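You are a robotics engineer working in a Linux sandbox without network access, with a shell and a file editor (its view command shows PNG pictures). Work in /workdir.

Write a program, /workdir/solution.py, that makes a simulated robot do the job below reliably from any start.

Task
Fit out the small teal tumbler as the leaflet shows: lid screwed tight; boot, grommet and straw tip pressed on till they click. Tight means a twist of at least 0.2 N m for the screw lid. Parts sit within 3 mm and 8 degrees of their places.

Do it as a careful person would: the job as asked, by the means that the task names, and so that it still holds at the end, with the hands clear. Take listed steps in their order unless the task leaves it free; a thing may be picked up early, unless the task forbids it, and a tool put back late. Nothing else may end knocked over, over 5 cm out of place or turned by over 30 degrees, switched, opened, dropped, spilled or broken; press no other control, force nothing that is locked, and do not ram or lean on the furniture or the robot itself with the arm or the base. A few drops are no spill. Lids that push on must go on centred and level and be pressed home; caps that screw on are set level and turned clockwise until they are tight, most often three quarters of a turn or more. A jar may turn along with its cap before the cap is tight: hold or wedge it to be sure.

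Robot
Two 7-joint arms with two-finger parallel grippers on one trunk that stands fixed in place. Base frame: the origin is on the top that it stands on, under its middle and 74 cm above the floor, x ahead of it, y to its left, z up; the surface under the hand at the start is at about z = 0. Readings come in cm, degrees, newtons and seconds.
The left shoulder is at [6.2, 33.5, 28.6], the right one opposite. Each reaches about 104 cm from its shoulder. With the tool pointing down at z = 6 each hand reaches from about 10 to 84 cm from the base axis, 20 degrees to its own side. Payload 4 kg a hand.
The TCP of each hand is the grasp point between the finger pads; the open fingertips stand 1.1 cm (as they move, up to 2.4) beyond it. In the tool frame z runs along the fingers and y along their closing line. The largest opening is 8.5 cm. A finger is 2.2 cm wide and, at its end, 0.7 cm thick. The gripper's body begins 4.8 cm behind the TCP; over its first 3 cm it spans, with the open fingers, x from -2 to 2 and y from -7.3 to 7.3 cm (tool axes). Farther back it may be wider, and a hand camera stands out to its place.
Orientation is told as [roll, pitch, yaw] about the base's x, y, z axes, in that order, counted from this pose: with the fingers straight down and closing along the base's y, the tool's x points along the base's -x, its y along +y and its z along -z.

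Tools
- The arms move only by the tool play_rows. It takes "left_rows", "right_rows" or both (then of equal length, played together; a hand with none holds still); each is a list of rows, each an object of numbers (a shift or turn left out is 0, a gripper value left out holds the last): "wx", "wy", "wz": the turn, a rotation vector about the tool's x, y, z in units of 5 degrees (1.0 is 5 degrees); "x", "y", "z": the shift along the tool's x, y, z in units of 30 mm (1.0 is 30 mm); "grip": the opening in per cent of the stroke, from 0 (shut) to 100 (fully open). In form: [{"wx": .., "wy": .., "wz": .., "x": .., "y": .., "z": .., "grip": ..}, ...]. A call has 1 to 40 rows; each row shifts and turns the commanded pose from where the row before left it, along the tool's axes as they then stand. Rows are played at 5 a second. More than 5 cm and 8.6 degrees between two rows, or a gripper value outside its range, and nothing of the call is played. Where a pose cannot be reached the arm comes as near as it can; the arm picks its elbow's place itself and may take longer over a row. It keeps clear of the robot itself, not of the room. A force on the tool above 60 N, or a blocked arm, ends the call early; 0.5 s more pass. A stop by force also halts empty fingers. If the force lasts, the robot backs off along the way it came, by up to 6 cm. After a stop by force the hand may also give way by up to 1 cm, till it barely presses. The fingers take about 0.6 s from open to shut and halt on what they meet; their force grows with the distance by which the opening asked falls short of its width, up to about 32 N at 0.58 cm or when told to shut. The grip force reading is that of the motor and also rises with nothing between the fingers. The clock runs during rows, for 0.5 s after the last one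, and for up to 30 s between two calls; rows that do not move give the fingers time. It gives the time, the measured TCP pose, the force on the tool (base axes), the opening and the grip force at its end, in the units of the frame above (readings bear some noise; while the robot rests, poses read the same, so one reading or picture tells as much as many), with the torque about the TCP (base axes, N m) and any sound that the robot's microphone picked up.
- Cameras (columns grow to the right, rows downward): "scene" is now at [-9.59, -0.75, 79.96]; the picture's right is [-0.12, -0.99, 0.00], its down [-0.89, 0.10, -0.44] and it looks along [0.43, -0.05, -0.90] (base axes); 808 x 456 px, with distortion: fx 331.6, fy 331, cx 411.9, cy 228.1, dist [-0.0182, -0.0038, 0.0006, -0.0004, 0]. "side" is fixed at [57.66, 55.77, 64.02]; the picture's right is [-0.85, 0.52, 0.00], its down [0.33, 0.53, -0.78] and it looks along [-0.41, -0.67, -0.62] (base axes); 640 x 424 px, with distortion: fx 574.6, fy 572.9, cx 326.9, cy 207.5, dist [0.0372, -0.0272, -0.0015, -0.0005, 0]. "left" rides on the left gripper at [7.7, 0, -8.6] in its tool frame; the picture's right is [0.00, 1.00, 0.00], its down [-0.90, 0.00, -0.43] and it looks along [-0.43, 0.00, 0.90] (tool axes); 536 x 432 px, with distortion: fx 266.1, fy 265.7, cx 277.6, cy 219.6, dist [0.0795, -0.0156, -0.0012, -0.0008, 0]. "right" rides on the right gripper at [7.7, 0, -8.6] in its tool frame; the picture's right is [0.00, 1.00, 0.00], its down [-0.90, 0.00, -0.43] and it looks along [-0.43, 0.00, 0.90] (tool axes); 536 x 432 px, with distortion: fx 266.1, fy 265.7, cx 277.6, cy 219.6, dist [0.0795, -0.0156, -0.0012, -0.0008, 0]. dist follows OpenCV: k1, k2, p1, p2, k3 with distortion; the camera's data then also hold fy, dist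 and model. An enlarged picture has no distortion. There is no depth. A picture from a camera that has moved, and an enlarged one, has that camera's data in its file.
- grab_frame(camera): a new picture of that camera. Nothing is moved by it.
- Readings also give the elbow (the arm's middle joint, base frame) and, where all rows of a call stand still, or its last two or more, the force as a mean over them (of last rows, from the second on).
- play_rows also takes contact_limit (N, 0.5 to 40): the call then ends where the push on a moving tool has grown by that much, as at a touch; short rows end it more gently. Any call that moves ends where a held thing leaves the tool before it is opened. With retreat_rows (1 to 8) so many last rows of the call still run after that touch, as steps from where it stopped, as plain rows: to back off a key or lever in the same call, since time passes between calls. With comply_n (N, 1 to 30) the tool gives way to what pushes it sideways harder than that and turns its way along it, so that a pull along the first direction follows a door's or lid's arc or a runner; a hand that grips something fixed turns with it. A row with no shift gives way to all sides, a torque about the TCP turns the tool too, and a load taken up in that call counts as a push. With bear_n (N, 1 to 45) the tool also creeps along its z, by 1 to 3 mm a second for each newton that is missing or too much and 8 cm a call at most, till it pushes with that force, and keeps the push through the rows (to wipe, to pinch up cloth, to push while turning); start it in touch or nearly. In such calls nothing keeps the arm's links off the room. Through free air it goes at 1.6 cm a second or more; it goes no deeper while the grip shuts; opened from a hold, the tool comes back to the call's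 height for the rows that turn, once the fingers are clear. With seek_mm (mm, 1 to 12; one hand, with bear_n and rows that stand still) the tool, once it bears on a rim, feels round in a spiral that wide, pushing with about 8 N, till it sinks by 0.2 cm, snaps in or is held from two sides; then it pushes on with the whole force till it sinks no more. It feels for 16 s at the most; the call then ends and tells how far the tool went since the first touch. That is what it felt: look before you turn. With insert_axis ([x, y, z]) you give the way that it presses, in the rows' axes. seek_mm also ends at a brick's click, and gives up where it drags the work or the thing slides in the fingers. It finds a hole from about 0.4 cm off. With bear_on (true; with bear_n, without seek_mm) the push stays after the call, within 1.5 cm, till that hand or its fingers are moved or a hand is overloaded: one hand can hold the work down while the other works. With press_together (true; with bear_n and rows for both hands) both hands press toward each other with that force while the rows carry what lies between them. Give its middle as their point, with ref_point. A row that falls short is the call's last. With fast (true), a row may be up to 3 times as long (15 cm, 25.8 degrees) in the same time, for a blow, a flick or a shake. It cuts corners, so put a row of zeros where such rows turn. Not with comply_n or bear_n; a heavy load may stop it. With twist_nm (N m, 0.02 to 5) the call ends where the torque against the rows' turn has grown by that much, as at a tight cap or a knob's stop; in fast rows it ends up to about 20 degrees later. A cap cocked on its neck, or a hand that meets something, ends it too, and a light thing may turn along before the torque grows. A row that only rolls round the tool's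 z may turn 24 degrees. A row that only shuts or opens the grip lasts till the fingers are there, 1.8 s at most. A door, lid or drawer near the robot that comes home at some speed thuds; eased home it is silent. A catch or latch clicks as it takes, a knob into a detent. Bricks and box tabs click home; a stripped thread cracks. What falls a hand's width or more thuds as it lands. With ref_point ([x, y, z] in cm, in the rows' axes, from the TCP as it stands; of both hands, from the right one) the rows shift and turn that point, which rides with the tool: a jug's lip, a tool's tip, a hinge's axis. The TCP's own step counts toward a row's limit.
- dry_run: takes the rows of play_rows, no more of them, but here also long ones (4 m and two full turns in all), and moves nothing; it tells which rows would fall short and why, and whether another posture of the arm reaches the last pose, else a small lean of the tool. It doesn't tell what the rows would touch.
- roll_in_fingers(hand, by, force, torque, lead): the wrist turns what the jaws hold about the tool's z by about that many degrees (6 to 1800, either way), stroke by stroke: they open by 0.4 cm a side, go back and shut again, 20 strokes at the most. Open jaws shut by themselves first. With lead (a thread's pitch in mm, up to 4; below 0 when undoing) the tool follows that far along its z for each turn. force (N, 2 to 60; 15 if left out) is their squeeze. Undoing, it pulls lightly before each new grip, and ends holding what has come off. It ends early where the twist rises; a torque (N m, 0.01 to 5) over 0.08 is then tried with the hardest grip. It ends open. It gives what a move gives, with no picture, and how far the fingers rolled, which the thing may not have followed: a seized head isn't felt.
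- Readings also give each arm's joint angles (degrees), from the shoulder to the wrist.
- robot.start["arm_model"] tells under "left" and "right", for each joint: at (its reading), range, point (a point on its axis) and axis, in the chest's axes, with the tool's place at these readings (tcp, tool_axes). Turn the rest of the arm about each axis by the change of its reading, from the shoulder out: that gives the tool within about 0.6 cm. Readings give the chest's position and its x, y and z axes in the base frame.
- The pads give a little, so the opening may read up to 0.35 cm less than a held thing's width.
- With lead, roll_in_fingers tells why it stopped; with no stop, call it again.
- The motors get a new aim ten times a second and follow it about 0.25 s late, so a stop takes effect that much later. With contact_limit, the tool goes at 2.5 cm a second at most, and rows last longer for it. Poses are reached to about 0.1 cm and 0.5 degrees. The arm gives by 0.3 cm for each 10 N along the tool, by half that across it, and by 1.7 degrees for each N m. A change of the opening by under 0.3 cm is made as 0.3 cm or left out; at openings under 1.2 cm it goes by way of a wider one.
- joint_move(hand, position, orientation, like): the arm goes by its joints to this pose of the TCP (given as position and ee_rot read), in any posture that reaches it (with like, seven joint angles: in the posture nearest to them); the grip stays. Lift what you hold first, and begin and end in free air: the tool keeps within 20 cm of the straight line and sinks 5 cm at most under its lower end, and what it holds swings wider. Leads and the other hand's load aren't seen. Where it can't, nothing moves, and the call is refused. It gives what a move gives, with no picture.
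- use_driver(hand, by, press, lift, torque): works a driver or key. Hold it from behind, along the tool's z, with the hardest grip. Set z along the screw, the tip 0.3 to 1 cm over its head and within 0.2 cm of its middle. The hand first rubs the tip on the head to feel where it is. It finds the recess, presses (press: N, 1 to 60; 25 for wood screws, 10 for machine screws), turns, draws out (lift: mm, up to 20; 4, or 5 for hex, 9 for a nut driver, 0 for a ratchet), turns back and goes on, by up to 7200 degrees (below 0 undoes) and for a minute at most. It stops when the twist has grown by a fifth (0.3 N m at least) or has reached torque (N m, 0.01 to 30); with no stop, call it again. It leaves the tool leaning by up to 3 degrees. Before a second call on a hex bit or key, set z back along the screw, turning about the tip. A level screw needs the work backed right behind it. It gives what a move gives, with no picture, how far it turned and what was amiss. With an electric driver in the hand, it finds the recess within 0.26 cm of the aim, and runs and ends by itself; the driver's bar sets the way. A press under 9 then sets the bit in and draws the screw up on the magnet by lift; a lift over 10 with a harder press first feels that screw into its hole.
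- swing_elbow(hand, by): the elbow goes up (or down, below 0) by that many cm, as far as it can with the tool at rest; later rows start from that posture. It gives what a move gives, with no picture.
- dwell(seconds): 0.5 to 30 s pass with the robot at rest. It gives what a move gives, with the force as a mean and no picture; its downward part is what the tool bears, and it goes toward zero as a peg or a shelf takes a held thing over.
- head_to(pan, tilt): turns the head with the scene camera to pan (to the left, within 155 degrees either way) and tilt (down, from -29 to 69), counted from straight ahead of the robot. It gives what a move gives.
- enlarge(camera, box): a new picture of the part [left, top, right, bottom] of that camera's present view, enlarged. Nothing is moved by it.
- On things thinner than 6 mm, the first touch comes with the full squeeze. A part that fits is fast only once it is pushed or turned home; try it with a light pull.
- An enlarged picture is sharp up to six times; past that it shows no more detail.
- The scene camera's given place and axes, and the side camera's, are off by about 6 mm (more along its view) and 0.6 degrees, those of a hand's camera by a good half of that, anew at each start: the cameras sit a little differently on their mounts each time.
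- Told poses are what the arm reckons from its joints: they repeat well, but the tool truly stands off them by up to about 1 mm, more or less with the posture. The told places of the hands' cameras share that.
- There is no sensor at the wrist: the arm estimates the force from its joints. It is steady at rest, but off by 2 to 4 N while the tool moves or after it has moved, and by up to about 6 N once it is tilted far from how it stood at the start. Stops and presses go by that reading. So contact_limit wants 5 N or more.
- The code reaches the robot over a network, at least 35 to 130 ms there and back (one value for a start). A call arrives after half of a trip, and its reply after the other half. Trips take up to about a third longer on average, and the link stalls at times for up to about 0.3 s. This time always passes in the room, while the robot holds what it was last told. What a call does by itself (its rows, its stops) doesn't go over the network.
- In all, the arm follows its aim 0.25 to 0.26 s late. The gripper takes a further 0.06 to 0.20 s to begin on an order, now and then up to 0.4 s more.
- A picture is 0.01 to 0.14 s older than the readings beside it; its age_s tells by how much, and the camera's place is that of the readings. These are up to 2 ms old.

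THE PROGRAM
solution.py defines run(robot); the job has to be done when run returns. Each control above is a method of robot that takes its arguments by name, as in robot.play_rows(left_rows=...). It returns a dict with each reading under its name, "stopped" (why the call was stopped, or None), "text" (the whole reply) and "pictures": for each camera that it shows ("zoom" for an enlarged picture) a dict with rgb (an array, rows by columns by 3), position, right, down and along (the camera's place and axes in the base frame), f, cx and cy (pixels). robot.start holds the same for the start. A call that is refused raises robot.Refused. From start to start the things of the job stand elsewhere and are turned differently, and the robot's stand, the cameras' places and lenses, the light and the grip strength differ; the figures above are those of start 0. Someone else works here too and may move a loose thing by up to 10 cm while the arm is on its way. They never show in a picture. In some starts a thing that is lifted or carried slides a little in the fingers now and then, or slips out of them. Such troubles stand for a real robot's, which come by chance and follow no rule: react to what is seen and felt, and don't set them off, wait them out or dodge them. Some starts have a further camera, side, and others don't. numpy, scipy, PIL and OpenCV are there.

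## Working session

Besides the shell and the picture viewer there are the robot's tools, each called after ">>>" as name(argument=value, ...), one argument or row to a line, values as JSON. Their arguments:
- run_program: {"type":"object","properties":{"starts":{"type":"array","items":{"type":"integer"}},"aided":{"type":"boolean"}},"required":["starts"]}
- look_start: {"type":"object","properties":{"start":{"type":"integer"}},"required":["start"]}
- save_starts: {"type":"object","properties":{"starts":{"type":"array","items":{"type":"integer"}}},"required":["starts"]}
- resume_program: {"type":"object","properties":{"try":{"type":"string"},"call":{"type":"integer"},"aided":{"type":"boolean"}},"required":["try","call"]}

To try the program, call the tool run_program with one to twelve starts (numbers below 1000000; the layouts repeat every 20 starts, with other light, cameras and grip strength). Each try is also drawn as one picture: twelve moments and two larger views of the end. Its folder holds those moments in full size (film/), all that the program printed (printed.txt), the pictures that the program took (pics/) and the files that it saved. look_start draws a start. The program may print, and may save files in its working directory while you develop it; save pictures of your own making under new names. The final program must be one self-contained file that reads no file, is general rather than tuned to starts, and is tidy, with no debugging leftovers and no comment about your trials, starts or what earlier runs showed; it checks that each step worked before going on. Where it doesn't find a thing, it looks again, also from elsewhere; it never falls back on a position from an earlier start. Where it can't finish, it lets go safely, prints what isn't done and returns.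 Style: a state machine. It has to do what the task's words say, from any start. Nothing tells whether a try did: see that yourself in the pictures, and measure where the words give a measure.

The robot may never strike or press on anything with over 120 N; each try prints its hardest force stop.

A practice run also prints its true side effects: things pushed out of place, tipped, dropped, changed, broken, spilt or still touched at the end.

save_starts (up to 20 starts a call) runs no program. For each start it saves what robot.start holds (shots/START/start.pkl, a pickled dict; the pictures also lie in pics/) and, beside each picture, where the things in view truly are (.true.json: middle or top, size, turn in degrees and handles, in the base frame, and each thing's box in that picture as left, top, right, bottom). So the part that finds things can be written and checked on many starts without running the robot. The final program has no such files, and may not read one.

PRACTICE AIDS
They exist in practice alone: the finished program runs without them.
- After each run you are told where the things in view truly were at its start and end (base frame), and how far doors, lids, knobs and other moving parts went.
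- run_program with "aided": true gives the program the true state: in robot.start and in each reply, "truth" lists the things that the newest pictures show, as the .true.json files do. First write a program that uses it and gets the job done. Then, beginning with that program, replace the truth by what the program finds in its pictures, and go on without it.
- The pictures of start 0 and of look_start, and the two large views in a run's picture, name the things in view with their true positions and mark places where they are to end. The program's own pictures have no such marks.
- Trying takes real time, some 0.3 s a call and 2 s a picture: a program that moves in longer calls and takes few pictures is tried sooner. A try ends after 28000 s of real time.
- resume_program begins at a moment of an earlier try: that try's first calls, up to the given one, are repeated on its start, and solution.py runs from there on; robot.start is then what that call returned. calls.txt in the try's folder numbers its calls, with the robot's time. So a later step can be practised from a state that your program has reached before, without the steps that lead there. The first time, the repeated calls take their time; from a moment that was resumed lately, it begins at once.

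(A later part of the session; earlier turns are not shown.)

```bash
cd /workdir; cat src/46_room.py src/50_arm.py
```

```text
# --------------------------------------------------------------------------- what is where

ROUGH = (.5, .5, .3, 8., 8., 8.)        # slack of a fit after a search, ...
LEVEL = (.4, .4, .3, .4, .4, 8.)        # ... and of one whose thing lies level


class Room:
    """All that the robot knows of the table."""

    def __init__(self):
        self.parts = make_parts()
        self.named = {part.name: part for part in self.parts}
        self.boards, self.post, self.leaflet = make_fixtures()
        self.fixtures = self.boards + [self.post, self.leaflet]
        self.holders = {}               # pegs and rails, by the part that was seen on them
        self.mistakes = {}              # by the part: places where a closer look showed nothing
        self.placed = None              # a part on the tumbler that is not yet found to sit right

    def known(self, but=()):
        return [thing for thing in self.fixtures + self.parts if thing.pose is not None and thing not in but]

    def fitted(self):
        return [part for part in self.parts if part.fitted]

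    def stack(self):
        return [part for part in self.parts if part.fitted or part is self.placed]

    def solids(self, but=()):
        bounds = [Solid(shift(0, 72, 50), (100, 10, 50)), Solid(shift(76, 0, 50), (10, 100, 50))]
        if self.leaflet.pose is None:
            bounds.append(Solid(shift(z=9), (100, 100, 9)))
        holders = [solid for part, solid in self.holders.items()
                   if part not in but or part.pose is None or not over(part.middle(), solid)]
        return bounds + holders + [solid for thing in self.known(but) for solid in thing.solids()]

    def screens(self, but=()):
        return figures(thing for thing in self.known(but) if thing is not self.leaflet)

    @staticmethod
    def trunk(side=None):
        """The robot's own stand, head post and shoulders, without the shoulder on that side."""
        return ([Solid(shift(-1, 0, 6), (9, 3, 6)), rod(5, 0, 6),
                 rod(2.5, 0, 72).moved(shift(z=11) @ turn('y', -11))]
                + [rod(6, 0, 35, 6, 33 * sign) for name, sign in SIDES.items() if name != side])

    def off_boards(self, points):
        """How far the points lie outside the boards, seen from above; below 0 over one."""
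        flat = [Solid(board.pose, (*board.shell[0].half[:2], 999)) for board in self.boards]
        return np.min([solid.distance(points) for solid in flat], 0)

    def middle(self):
        return np.mean([board.pose[:3, 3] for board in self.boards], 0)

    def in_work_area(self, points):
        """Which points lie round the boards and the robot, and neither in the robot nor under the leaflet."""
        sheet = (points - self.leaflet.pose[:3, 3]) @ self.leaflet.pose[:3, :3]
        hidden = (sheet[:, 0] > -1.5) & (np.abs(sheet[:, 1]) < 25)
        hidden |= np.any([solid.distance(points) < -0.5 for solid in self.trunk()], 0)
        return (np.abs(points[:, 0] - 20) < 33) & (np.abs(points[:, 1] - self.middle()[1]) < 45) & ~hidden

    # ---- the furniture

    def fixtures_stand(self, view):
        """Is the furniture known, and does the scene camera show the boards where they were?"""
        if any(thing.pose is None for thing in self.fixtures):
            return False
        self.register(view, (.6, .6, 0, 0, 0, .3))
        return all(refit(board, board.pose, [view], (.5, .5, .1, .3, .3, 1.5), self.screens([board])).score > 0.4
                   for board in self.boards)

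    def find_boards(self, view):
        """Looks for the boards and the post in a view of the whole table."""
        def clear_of_boards(points, pose):
            taken = [board.pose[:2, 3] for board in self.boards if board.pose is not None]
            return in_range(points, pose) & np.all([norm(points[:, :2] - at, axis=1) > 16 for at in taken], 0)

        for thing in self.fixtures:
            thing.pose = None
        for board in self.boards:
            self._place(board, view, list(board.attitudes(board.rests, 8.)), clear_of_boards, 0.3)
        self._place_post(view)
        poses = sorted((board.pose for board in self.boards), key=lambda pose: norm((pose - self.post.pose)[:2, 3]))
        for board, pose in zip(self.boards, poses):         # the wider one bears the post
            board.pose = refit(board, pose, [view], (.6, .6, 0, 0, 0, 1.5)).pose

    def measure_board(self, board, view):
        """Corrects a board's place by the view of a hand camera, which is truer than the scene camera."""
        fit = refit(board, board.pose, [view], (1.5, 1.5, 0, 0, 0, 1.5), self.post.figure(), 3000)
        if fit.score < 0.3:
            raise Trouble('a board is not where it was seen')
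        board.pose = fit.pose

    def complete(self, view):
        """Corrects the scene camera's place by the measured boards, and finds the other furniture."""
        self.post.pose = None
        self.register(view, (1.1, 1.1, 1.2, .4, .4, .4))
        self._place_post(view)
        self._place(self.leaflet, view, turn('z', np.arange(-36., 37., 6.)), in_range, 0.4)

    def _place_post(self, view):
        self._place(self.post, view, [shift(z=BOARD_TOP)], lambda points, pose: self.off_boards(points) < 0, 0.15)

    def _place(self, thing, view, poses, allowed, least):
        fits = find(thing, [view], poses, allowed, [(1., 1., .1, .3, .3, 5.)], count=3)
        if not fits or fits[0].merit < least:
            raise Trouble(f'the {thing.name} is not in sight')
        thing.pose = upright(fits[0].pose, poses[0][2, 3])

    def register(self, view, slack):
        """Corrects the scene camera's place by the things whose places are known."""
        fit = Fit(self.screens(), np.eye(4), [view], shift(*self.middle()), slack).search().polish()
        view.camera = inv(fit.pose) @ view.camera

    def review(self, view, centre, but):
        """Corrects the places of the things around a point by a hand camera's view."""
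        for thing in self.known(but + self.stack()):
            if min(solid.distance(centre) for solid in thing.solids()) < 12:
                fit = refit(thing, thing.pose, [view], (.9, .9, .02, .1, .1, 1.5), self.screens([thing]))
                if fit.score > 0.55 and fit.shown > 0.2:
                    change = fit.pose @ inv(thing.pose)
                    thing.pose = fit.pose
                    if thing in self.holders:
                        self.holders[thing] = self.holders[thing].moved(change)

    def crowding(self, points, radius, but):
        """How unfit places on the table are for a thing that needs that much room; 0 is good."""
        gaps = [solid.distance(points + height * UP) - wanted for solid in self.solids(but) + self.trunk()
                for height, wanted in ((1.5, radius), (8., radius + 4))]
        gaps += [norm(points - part.middle(), axis=-1) - radius - 8 for part in self.known(but + self.fixtures)
                 if part.heights(part.pose).min() < 0.6]
        return np.maximum(0, -np.min(gaps, 0))

    def free_spot(self, radius, but, near=(26., 0.)):
        """The place on the table, near the given one, with most room for a thing."""
        points = np.array([(x, y, 0.) for x in range(17, 42) for y in range(-30, 31)])
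        return points[np.argmin(self.crowding(points, radius, but) + norm(points[:, :2] - near, axis=1) / 15)]

    # ---- the tumbler with what is on it

    def cup(self, parts):
        """The parts up to the grommet as one thing."""
        parts = parts[1:2] + parts[:1] + parts[2:6]
        pose = shift(*self.named['boot'].pose[:3, 3])
        cup = Thing('tumbler', parts[0].colour, moved(figures(parts), inv(pose)), [],
                    period=360 if self.named['handle'] in parts else None)
        cup.pose = pose
        return cup

    def move_cup(self, change):
        for part in self.stack():
            part.pose = change @ part.pose

    def cup_shift(self, view, screens, slack):
        """How far from its known place a hand camera shows the tumbler, going by its round parts."""
        round_parts = [part for part in self.fitted()[:6] if part.period is None]
        cup = self.cup(round_parts)
        axes = shift(*cup.pose[:2, 3], min(cup.heights(cup.pose).max(), 14.))
        screens = screens + figures(part for part in self.fitted() if part not in round_parts)
        for play, least in ((slack, 0.38), (1.5, 0.55)):
            fit = Fit(cup.bodies, cup.pose, [view], axes, (play, play, .01, .03, .03, 0.), screens).search().polish()
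            if fit.score > least or fit.shown < 0.2 and play == slack:
                return shift(*fit.step[:2] * (fit.score > 0.45))
        raise Trouble('the tumbler is not where it was')

    def find_cup(self, views):
        """Looks for the tumbler anywhere in the views. Tells whether it is there."""
        cup = self.cup(self.stack())
        fits = find(cup, views, self.resting(cup, cup.rests),
                    lambda points, pose: self.may_lie(cup, points, pose) & self.in_work_area(points),
                    [LEVEL], self.screens(self.parts), count=6)
        if not fits or fits[0].merit < 0.3:
            return False
        level = BOARD_TOP * (self.off_boards(fits[0].pose[:3, 3]) < 0)
        self.move_cup(upright(fits[0].pose, level) @ inv(cup.pose))
        return True

    def look_on_cup(self, part, view):
        """The part's pose on the tumbler: where it is thought to be, or any way up on the top; else None."""
        least = 0.57 if part.name in ('seal', 'lid') else 0.35      # these two resemble the bare neck
        screens = self.screens([part])
        close, loose = (refit(part, part.pose, [view], slack, screens, 2000, 0.25)
                        for slack in ((.03, .03, .3, .5, .5, 10.), (.4, .4, .4, 8., 8., 10.)))
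        fit = loose if loose.merit > close.merit + 0.1 else close
        if fit.merit > least + 0.12:
            return fit.pose
        (x, y, base), straw = self.named['boot'].pose[:3, 3], self.named['straw']
        top = max(other.heights(other.pose).max() for other in self.fitted()[:6])
        poses = [shift(z=base + part.seat + 0.4) @ pose for pose in part.attitudes(lying(0, 20))]
        poses += [shift(z=top - 0.4 - part.heights(pose).min()) @ pose for pose in part.attitudes(part.rests)]
        if straw.fitted:            # it may be caught on the straw's end
            end = straw.heights(straw.pose).max()
            poses += [shift(z=end - part.middle(pose)[2]) @ pose for pose in part.attitudes(part.rests)]
        wide = find(part, [view], poses, lambda points, pose: norm(points[:, :2] - (x, y), axis=1) < 4,
                    [ROUGH], screens, count=8)
        if wide and wide[0].merit > max(fit.merit + 0.15, 0.55):
            return wide[0].pose
        return fit.pose if fit.merit > least else None

    # ---- the loose parts

    def may_lie(self, thing, points, pose):
        """At which points the thing may be, at the height of that pose."""
        off = self.off_boards(points)
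        return off < 1.5 if thing.heights(pose).min() > 0.1 else off > max(-1.5, 1.3 - thing.radius)

    def resting(self, part, rests):
        """The part's poses, at the origin, on the table, on a board and in its holder."""
        perches = lying(0, 30)[:len(rests)] if part.stand else []
        poses = [shift(z=part.stand) @ pose for pose in part.attitudes(perches)]
        for pose in part.attitudes(rests):
            poses += [shift(z=level - part.heights(pose).min()) @ pose for level in (0, BOARD_TOP)]
        return poses

    def sightings(self, part, views, rests, near=None, count=6):
        """The fits of a loose part, best first; near limits the search to (point, distance)."""
        def allowed(shape, points, pose):
            free = self.may_lie(shape, points, pose)
            if near:
                return free & (norm(points[:, :2] - near[0][:2], axis=1) < near[1])
            free &= self.in_work_area(points)
            cores = points - shape.middle(pose) + part.core(pose)
            for other in self.known(self.fixtures + [part]):
                if other.colour == part.colour:
                    free &= norm(cores - other.core(other.pose), axis=1) > min(part.radius, other.radius)
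            for place in self.mistakes.get(part, ()):
                free &= norm(points[:, :2] - place[:2], axis=1) > 2
            return free

        def fits_of(shape, rests, slacks):
            return find(shape, views, self.resting(shape, rests), functools.partial(allowed, shape), slacks,
                        self.screens([part]), count)

        fits = fits_of(part, rests, [LEVEL, ROUGH])
        if part.name == 'handle' and len(rests) > 1 and not (fits and fits[0].merit > 0.6):
            ring = Thing('ring', part.colour, part.bodies[:1], part.shell[:1])      # it may lean at any slant
            for fit in fits_of(ring, lying(0, 20, 40, 60, 75, 90), [ROUGH])[:4]:
                for pose in (fit.pose, fit.pose @ shift(*2 * ring.centre) @ turn('x', 180)):
                    fits += bow_fits(part, pose, fit)
        return [fit for fit in sorted(fits, key=worth, reverse=True) if fit.merit > 0.62       # pegs resemble parts
                or not any(over(part.middle(fit.pose), holder) for holder in self.holders.values())]

    def look_for(self, part, view, near=None, count=6):
        """The best fit of a loose part that may lie any way up, if there is one."""
        fits = self.sightings(part, [view], part.rests, near, count)
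        if near and fits and part.pose is not None:
            unmoved = refit(part, shift(*near[0] - part.middle()) @ part.pose, [view], LEVEL, fits[0].screens)
            if unmoved.merit > fits[0].merit and unmoved.support > 0.8 * fits[0].support:
                fits = [unmoved]
        return with_bow(part, fits[0]) if fits else None

    def survey(self, wide, close, parts):
        """Looks for these parts: as they usually lie, in the wide views and then the close ones, then any way up.

        A part that does not show is taken to be hidden where it was last seen."""
        last_seen = {part: part.pose for part in parts}
        for part in parts:
            part.pose = None
        for views, count, least in ((wide, 1, 0.55), (close, 1, 0.55), (wide + close, None, 0.3)):
            for colour in dict.fromkeys(part.colour for part in parts):
                group = [part for part in parts if part.colour == colour and part.pose is None]
                choices = [[(part, fit) for fit in self.sightings(part, views, part.rests[:count]) if fit.merit > least]
                           for part in group]
                for part, fit in allot(choices):
                    self.note(part, self.settled(part, with_bow(part, fit)))
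        for part in parts:
            part.pose = last_seen[part] if part.pose is None else part.pose

    def settled(self, part, fit):
        """The pose, along the fit's line of sight, in which the part best rests on something."""
        middle = part.middle(fit.pose)
< truncated lines 271-362 >
...ner, *corner + span)]
        picture = self.link.call('enlarge', camera=self.name, box=box)['pictures']['zoom']
        return View(picture, told_camera(picture) @ self.error, self.cast, screens)


def around(points, margin):
    """The points with a margin on every side."""
    return (np.reshape(points, (-1, 1, 3)) + margin * np.r_[np.eye(3), -np.eye(3)]).reshape(-1, 3)


class Arm:
    """One arm: its readings, what it carries, and the moves it can make."""

    def __init__(self, link, side, room):
        self.link, self.side, self.room = link, side, room
        self.other = None
        self.aim = self.pose            # the commanded pose
        self.part = None                # what the fingers hold ...
        self.hold = None                # ... its pose in the tool frame ...
        self.grasp = None               # ... and how it was taken
        self.misses = 0                 # looks that did not show it in the fingers
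        self.trail = []                 # postures that it has lately come through
        self.camera = self.mount = None
        self.chance = np.random.default_rng(1)
        self.whim = 0.                  # how much chance has a say in the choice of a posture

    def reading(self, name):
        return np.array(self.link.readings[f'{self.side}_{name}'])

    @property
    def pose(self):
        pose = shift(*self.reading('position'))
        pose[:3, :3] = Rotation.from_euler('xyz', self.reading('ee_rot'), degrees=True).as_matrix()
        return pose @ HANG

    @property
    def joints(self):
        return wrap(self.reading('joint angles'))

    @property
    def opening(self):
        return float(self.reading('opening'))

    # ---- looking

    def calibrate(self):
        """Finds how the hand camera truly sits, from the finger pads at three openings."""
        self.camera = Camera(self.link, self.side)
        self.mount = inv(self.pose) @ self.camera.first_place
        pads = {}
        for opening in (1.5, 5., STROKE):
            edges = pad_edges(self.grip(opening)).moved(self.pose)
            corners = around(carry(edges.pose, edges.starts), 0.9)
            pads[self.camera.look(self.pose @ self.mount, corners, 3.)] = [edges]
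        camera = next(iter(pads)).camera
        fit = Fit(pads, np.eye(4), list(pads), camera, (.3, .3, .35, .3, .3, .3)).search().polish().polish()
        if fit.score > 0.6:
            self.camera.error = inv(camera) @ inv(fit.pose) @ camera

    def fingers(self):
        return moved(finger_blocks(self.opening), self.pose)

    def look(self, points, zoom=3.):
        return self.camera.look(self.pose @ self.mount, points, zoom, self.fingers() + self.other.fingers())

    def load(self):
        """The held part's bodies as they are now."""
        squash = np.diag([1., min(1., self.opening / self.grasp.width) if self.part.soft else 1., 1., 1.])
        return moved(self.part.bodies, self.pose @ squash @ self.hold)

    def holds(self):
        """Do the fingers feel the part between them?"""
        least = self.grasp.width * (0.5 if self.part.soft else 0.7) - 0.1
        return least < self.opening < self.grasp.width + 0.55

    def see_hold(self, view, play=(.15, .08, .01)):
        """Measures how the part sits in the fingers: nearly as before, unless it is seen to have slid."""
        axes = self.pose @ shift(z=fingertip(self.opening) - 0.6)
        fit = Fit(self.load(), np.eye(4), [view], axes, (*play, 1., 1., 2.)).search().polish()
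        for swing in (0, 25, -25, 50, -50):
            swung = axes @ turn('y', swing) @ inv(axes)
            slid = Fit(self.load(), swung, [view], axes, (.6, .15, .7, 5., 12., 8.)).search().polish()
            if slid.score > fit.score + (0.15 if swing else 0.08) and slid.support > 0.6 * fit.support:
                fit = slid
            if fit.score > 0.65:
                break
        if fit.score < 0.4:
            self.misses += 1
            raise Trouble(f'the {self.part.name} is not seen in the fingers')
        self.hold = inv(self.pose) @ fit.pose @ self.pose @ self.hold

    def load_points(self):
        return around(carry(self.pose @ self.hold, self.part.hull), 0.8)

    # ---- planning

    def tool_balls(self):
        """The hand with its load."""
        balls = hand_balls(self.opening)
        if self.part:
            balls = np.concatenate([balls, place_balls(self.hold, self.part.balls)])
        return balls

    def body_balls(self):
        return np.concatenate([place_balls(self.pose, self.tool_balls()),
                               link_balls(self.side, self.joints)])

    def link_gap(self, joints, solids):
        return gap_to_solids(link_balls(self.side, joints), solids + self.room.trunk(self.side))

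    def postures(self, poses, solids):
        """For each run of tool poses (n x m x 4 x 4): the best joints at its first pose, and
        the cost of going through it with that swing of the elbow."""
        joints = inverse(self.side, poses[:, :, None], SWINGS)
        cost = strain(joints).max(1) + ((SWINGS - 20) / 60) ** 2
        cost[np.abs(np.diff(joints, axis=1)).max((1, 3), initial=0) > 100] = np.inf
        cost += np.maximum(0, 4 - self.link_gap(joints, solids).min(1)) ** 4 / 16
        cost += self.whim * self.chance.random(cost.shape[:1] + (1,))
        best = np.argmin(cost, 1)
        rows = np.arange(len(poses))
        return joints[rows, 0, best], cost[rows, best]

    def gaps(self, joints, solids):
        """How far the arm and its load keep from everything, in each posture."""
        tool = place_balls(forward(self.side, joints)[2], self.tool_balls())
        whole = np.concatenate([tool, link_balls(self.side, joints)], -2)
        return np.min([gap_to_solids(tool, solids + self.room.trunk()),
                       self.link_gap(joints, solids),
                       gap_to_balls(whole, self.other.body_balls()) - 1.], 0)

    def waypoints(self, start, goal):
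        """Postures that may lie on the way: off both ends, between them, on the trail, at rest, and some by chance."""
        def nearby(joints, by, back=0.):
            choice = inverse(self.side, shift(*by) @ forward(self.side, joints)[2] @ shift(z=-back), SWINGS)
            return choice[np.argmin(np.abs(choice - joints).sum(1) + strain(choice))]

        ends = [nearby(joints, up * UP, back) for joints in (start, goal)
                for up, back in ((3, 0), (7, 0), (12, 0), (18, 0), (25, 0), (0, 3), (0, 7), (6, 6))]
        middles = [nearby(start + (goal - start) * t, up * UP) for t in (0.3, 0.5, 0.7) for up in (5, 12, 20)]
        chances = [nearby(start + (goal - start) * t, self.chance.uniform((-30, -15, -5), (8, 15, 25)))
                   for t in np.linspace(0, 1, 40)]
        chances += [middles[4] + self.chance.normal(0, spread, 7) for spread in range(10, 50)]
        postures = np.array(ends + middles + self.trail + [self.rest_joints()] + chances)
        tips = forward(self.side, postures)[2][:, :3, 3]
        rear = min(10, tips[0, 0] - 5, tips[len(ends) // 2, 0] - 5)
        return postures[np.isfinite(strain(postures)) & (tips[:, 0] > rear) & (tips[:, 2] < 75)]

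    def route(self, goal):
        """Postures that lead to the goal by the shortest way with room to spare."""
        solids = self.room.solids()
        nodes = np.concatenate([[self.joints, goal], self.waypoints(self.joints, goal)])
        gaps = self.gaps(nodes, solids)
        tips = forward(self.side, nodes)[2][:, :3, 3]
        lengths = 10 + norm(tips[:, None] - tips, axis=-1) + np.abs(nodes[:, None] - nodes).max(-1) / 4

        @functools.cache
        def spare(a, b):
            """The largest margin, growing from the gaps at both ends, that a straight way keeps."""
            way = np.linspace(nodes[a], nodes[b], int(np.abs(nodes[b] - nodes[a]).max() / 2.5) + 2)
            from_ends = norm(forward(self.side, way)[2][:, None, :3, 3] - tips[:2], axis=-1)
            gap = self.gaps(way, solids)
            return np.maximum(gap, 20 * np.max((gap[:, None] - gaps[:2] + 0.3) / (from_ends + 1e-3), 1)).min()

        for margin in (3., 2., 1., 0.4) if gaps[1] > -1 else ():
            usable = gaps >= np.minimum(margin, gaps[:2].min() - 0.3)
            graph = lengths * usable * usable[:, None]
            for _ in range(120):
                previous = dijkstra(graph, indices=1, return_predecessors=True)[1]
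                if previous[0] < 0:
                    break
                stops = [0]
                while stops[-1] != 1:
                    stops.append(previous[stops[-1]])
                blocked = [leg for leg in zip(stops, stops[1:]) if spare(*sorted(leg)) < margin]
                if not blocked:
                    return list(nodes[stops[1:]])
                for a, b in blocked:
                    graph[a, b] = graph[b, a] = 0
        raise Trouble(f'the {self.side} arm finds no free way')

    def rest_joints(self):
        tool = shift(34, 45 * SIDES[self.side], 47) @ turn('z', 180) @ HANG
        return inverse(self.side, tool, np.array(10.))

    # ---- acting

    def travel(self, joints, pose=None):
        """Goes by the joints to a posture in free air; pose is the tool's exact pose there."""
        stops = [self.joints] + self.route(joints)
        way = [a + (b - a) * t for a, b in zip(stops, stops[1:])
               for t in np.linspace(0, 1, int(np.abs(b - a).max() / 45) + 2)[1:]]
        self.trail = (self.trail + stops[:-1])[-10:]
        for posture in way[:-1]:
            self.swing_to(posture)
        self.swing_to(way[-1], pose)

    def swing_to(self, posture, pose=None, splits=2):
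        """One move by the joints, in halves if the robot finds no way for the whole."""
        goal = forward(self.side, posture)[2] if pose is None else pose
        with warnings.catch_warnings():
            warnings.simplefilter('ignore')         # at a pitch of 90 degrees any roll will do
            angles = Rotation.from_matrix((goal @ HANG)[:3, :3]).as_euler('xyz', degrees=True)
        try:
            stopped = self.link.call('joint_move', hand=self.side, position=goal[:3, 3].tolist(),
                                     orientation=angles.tolist(), like=posture.tolist())['stopped']
        except Trouble:
            if not splits:
                raise
            self.swing_to((self.joints + posture) / 2, None, splits - 1)
            self.swing_to(posture, pose, splits - 1)
            return
        self.aim = self.pose if stopped else goal
        if stopped:
            raise Trouble(f'the {self.side} arm was stopped: {stopped}')

    def rest(self):
        if norm(self.pose[:3, 3] - forward(self.side, self.rest_joints())[2][:3, 3]) > 3:
            self.travel(self.rest_joints())

    def play(self, rows, **options):
        return self.link.call('play_rows', **{f'{self.side}_rows': rows}, **options)

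    def glide(self, goal, step=2.5, angle=7., **options):
        """Moves the tool in a straight line. Returns the last reply."""
        change = inv(self.aim) @ goal
        twist = Rotation.from_matrix(change[:3, :3]).as_rotvec()
        count = int(max(norm(change[:3, 3]) / step,
                        np.degrees(norm(twist)) / angle)) + 1
        rows = []
        for k in range(count):
            along = Rotation.from_rotvec(-twist * k / count).apply(change[:3, 3]) / count / 3
            values = np.concatenate([along, np.degrees(twist) / count / 5])
            rows.append(dict(zip(('x', 'y', 'z', 'wx', 'wy', 'wz'), values.tolist())))
        rows.append({'x': 0.})
        for first in range(0, len(rows), 40):
            reply = self.play(rows[first:first + 40], **options)
            if reply['stopped'] or 'out of reach' in reply['text']:
                self.aim = self.pose
                return reply
        self.aim = goal
        return reply

    def grip(self, opening):
        """Opens or shuts the fingers. Returns the opening that they come to."""
        self.play([{'grip': float(np.clip(opening / STROKE * 100, 0, 100))}])
        return self.opening

    def feel(self, goal, step, limit=6.):
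        """Moves toward the goal till something holds the tool up twice over. Tells whether it did."""
        while True:
            before = self.pose[:3, 3]
            if not self.glide(goal, step=step, contact_limit=limit)['stopped']:
                return False
            if norm(self.pose[:3, 3] - before) < 0.12:
                return True

    def move(self, goal, **options):
        """Like glide, but the goal has to be reached."""
        reply = self.glide(goal, **options)
        if norm(self.pose[:3, 3] - goal[:3, 3]) > 0.6:
            raise Trouble(f'the {self.side} hand fell short: {reply["stopped"] or "out of reach"}')

    def poise(self, goal, point):
        """Comes down on a goal so that a point of the tool is truly over its aim.

        Returns the shift by which the aims have to lie aside for that."""
        aside = np.zeros(2)
        for height in (0.5, 0.25, 0.):
            self.move(shift(*aside, height) @ goal)
            aside += 0.7 * (carry(goal, point[None]) - carry(self.pose, point[None]))[0, :2]
        return shift(*aside)

    def take(self, part, grasp, hold):
        """Shuts the fingers on a part."""
        self.part, self.grasp, self.hold, self.misses = part, grasp, hold, 0
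        if not self.squeeze():
            self.let_go()
            raise Trouble(f'the fingers missed the {part.name}')

    def squeeze(self):
        """Shuts the fingers and tells whether the part is there.

        Eases them if it is squashed out of round, unless it needs the hard grip to be pressed home."""
        self.grip(0)
        if self.holds() and self.part.soft and self.part.click is None and self.opening < self.grasp.width - 0.5:
            self.grip(self.grasp.width * 0.94)
        return self.holds()

    def let_go(self, force=8.):
        """Opens the fingers. A pad that may be wedged in a ring slides down its wall first, with that force at most."""
        if self.grasp.by_wall:
            self.grip(self.opening + 0.5)
            free = self.pose[2, 3] - 0.42
            for _ in range(7):
                if self.pose[2, 3] > free and self.reading('force')[2] < force:
                    self.glide(shift(z=-0.25) @ self.aim)
        self.part = None
        self.grip(self.grasp.opening)

    def back_off(self, distance):
        """Draws the hand back along its fingers."""
        self.glide(self.aim @ shift(z=-distance), step=1.5)

    def retreat(self):
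        """Draws the hand, with what it holds, into free air."""
        for _ in range(8):
            balls = place_balls(self.pose, self.tool_balls())
            if min(gap_to_solids(balls, self.room.solids()), gap_to_balls(balls, self.other.body_balls())) > 1.5:
                return
            way = UP if self.part else -self.pose[:3, 2]
            self.feel(shift(*2.5 * way) @ self.pose, 0.5, 12.)
```

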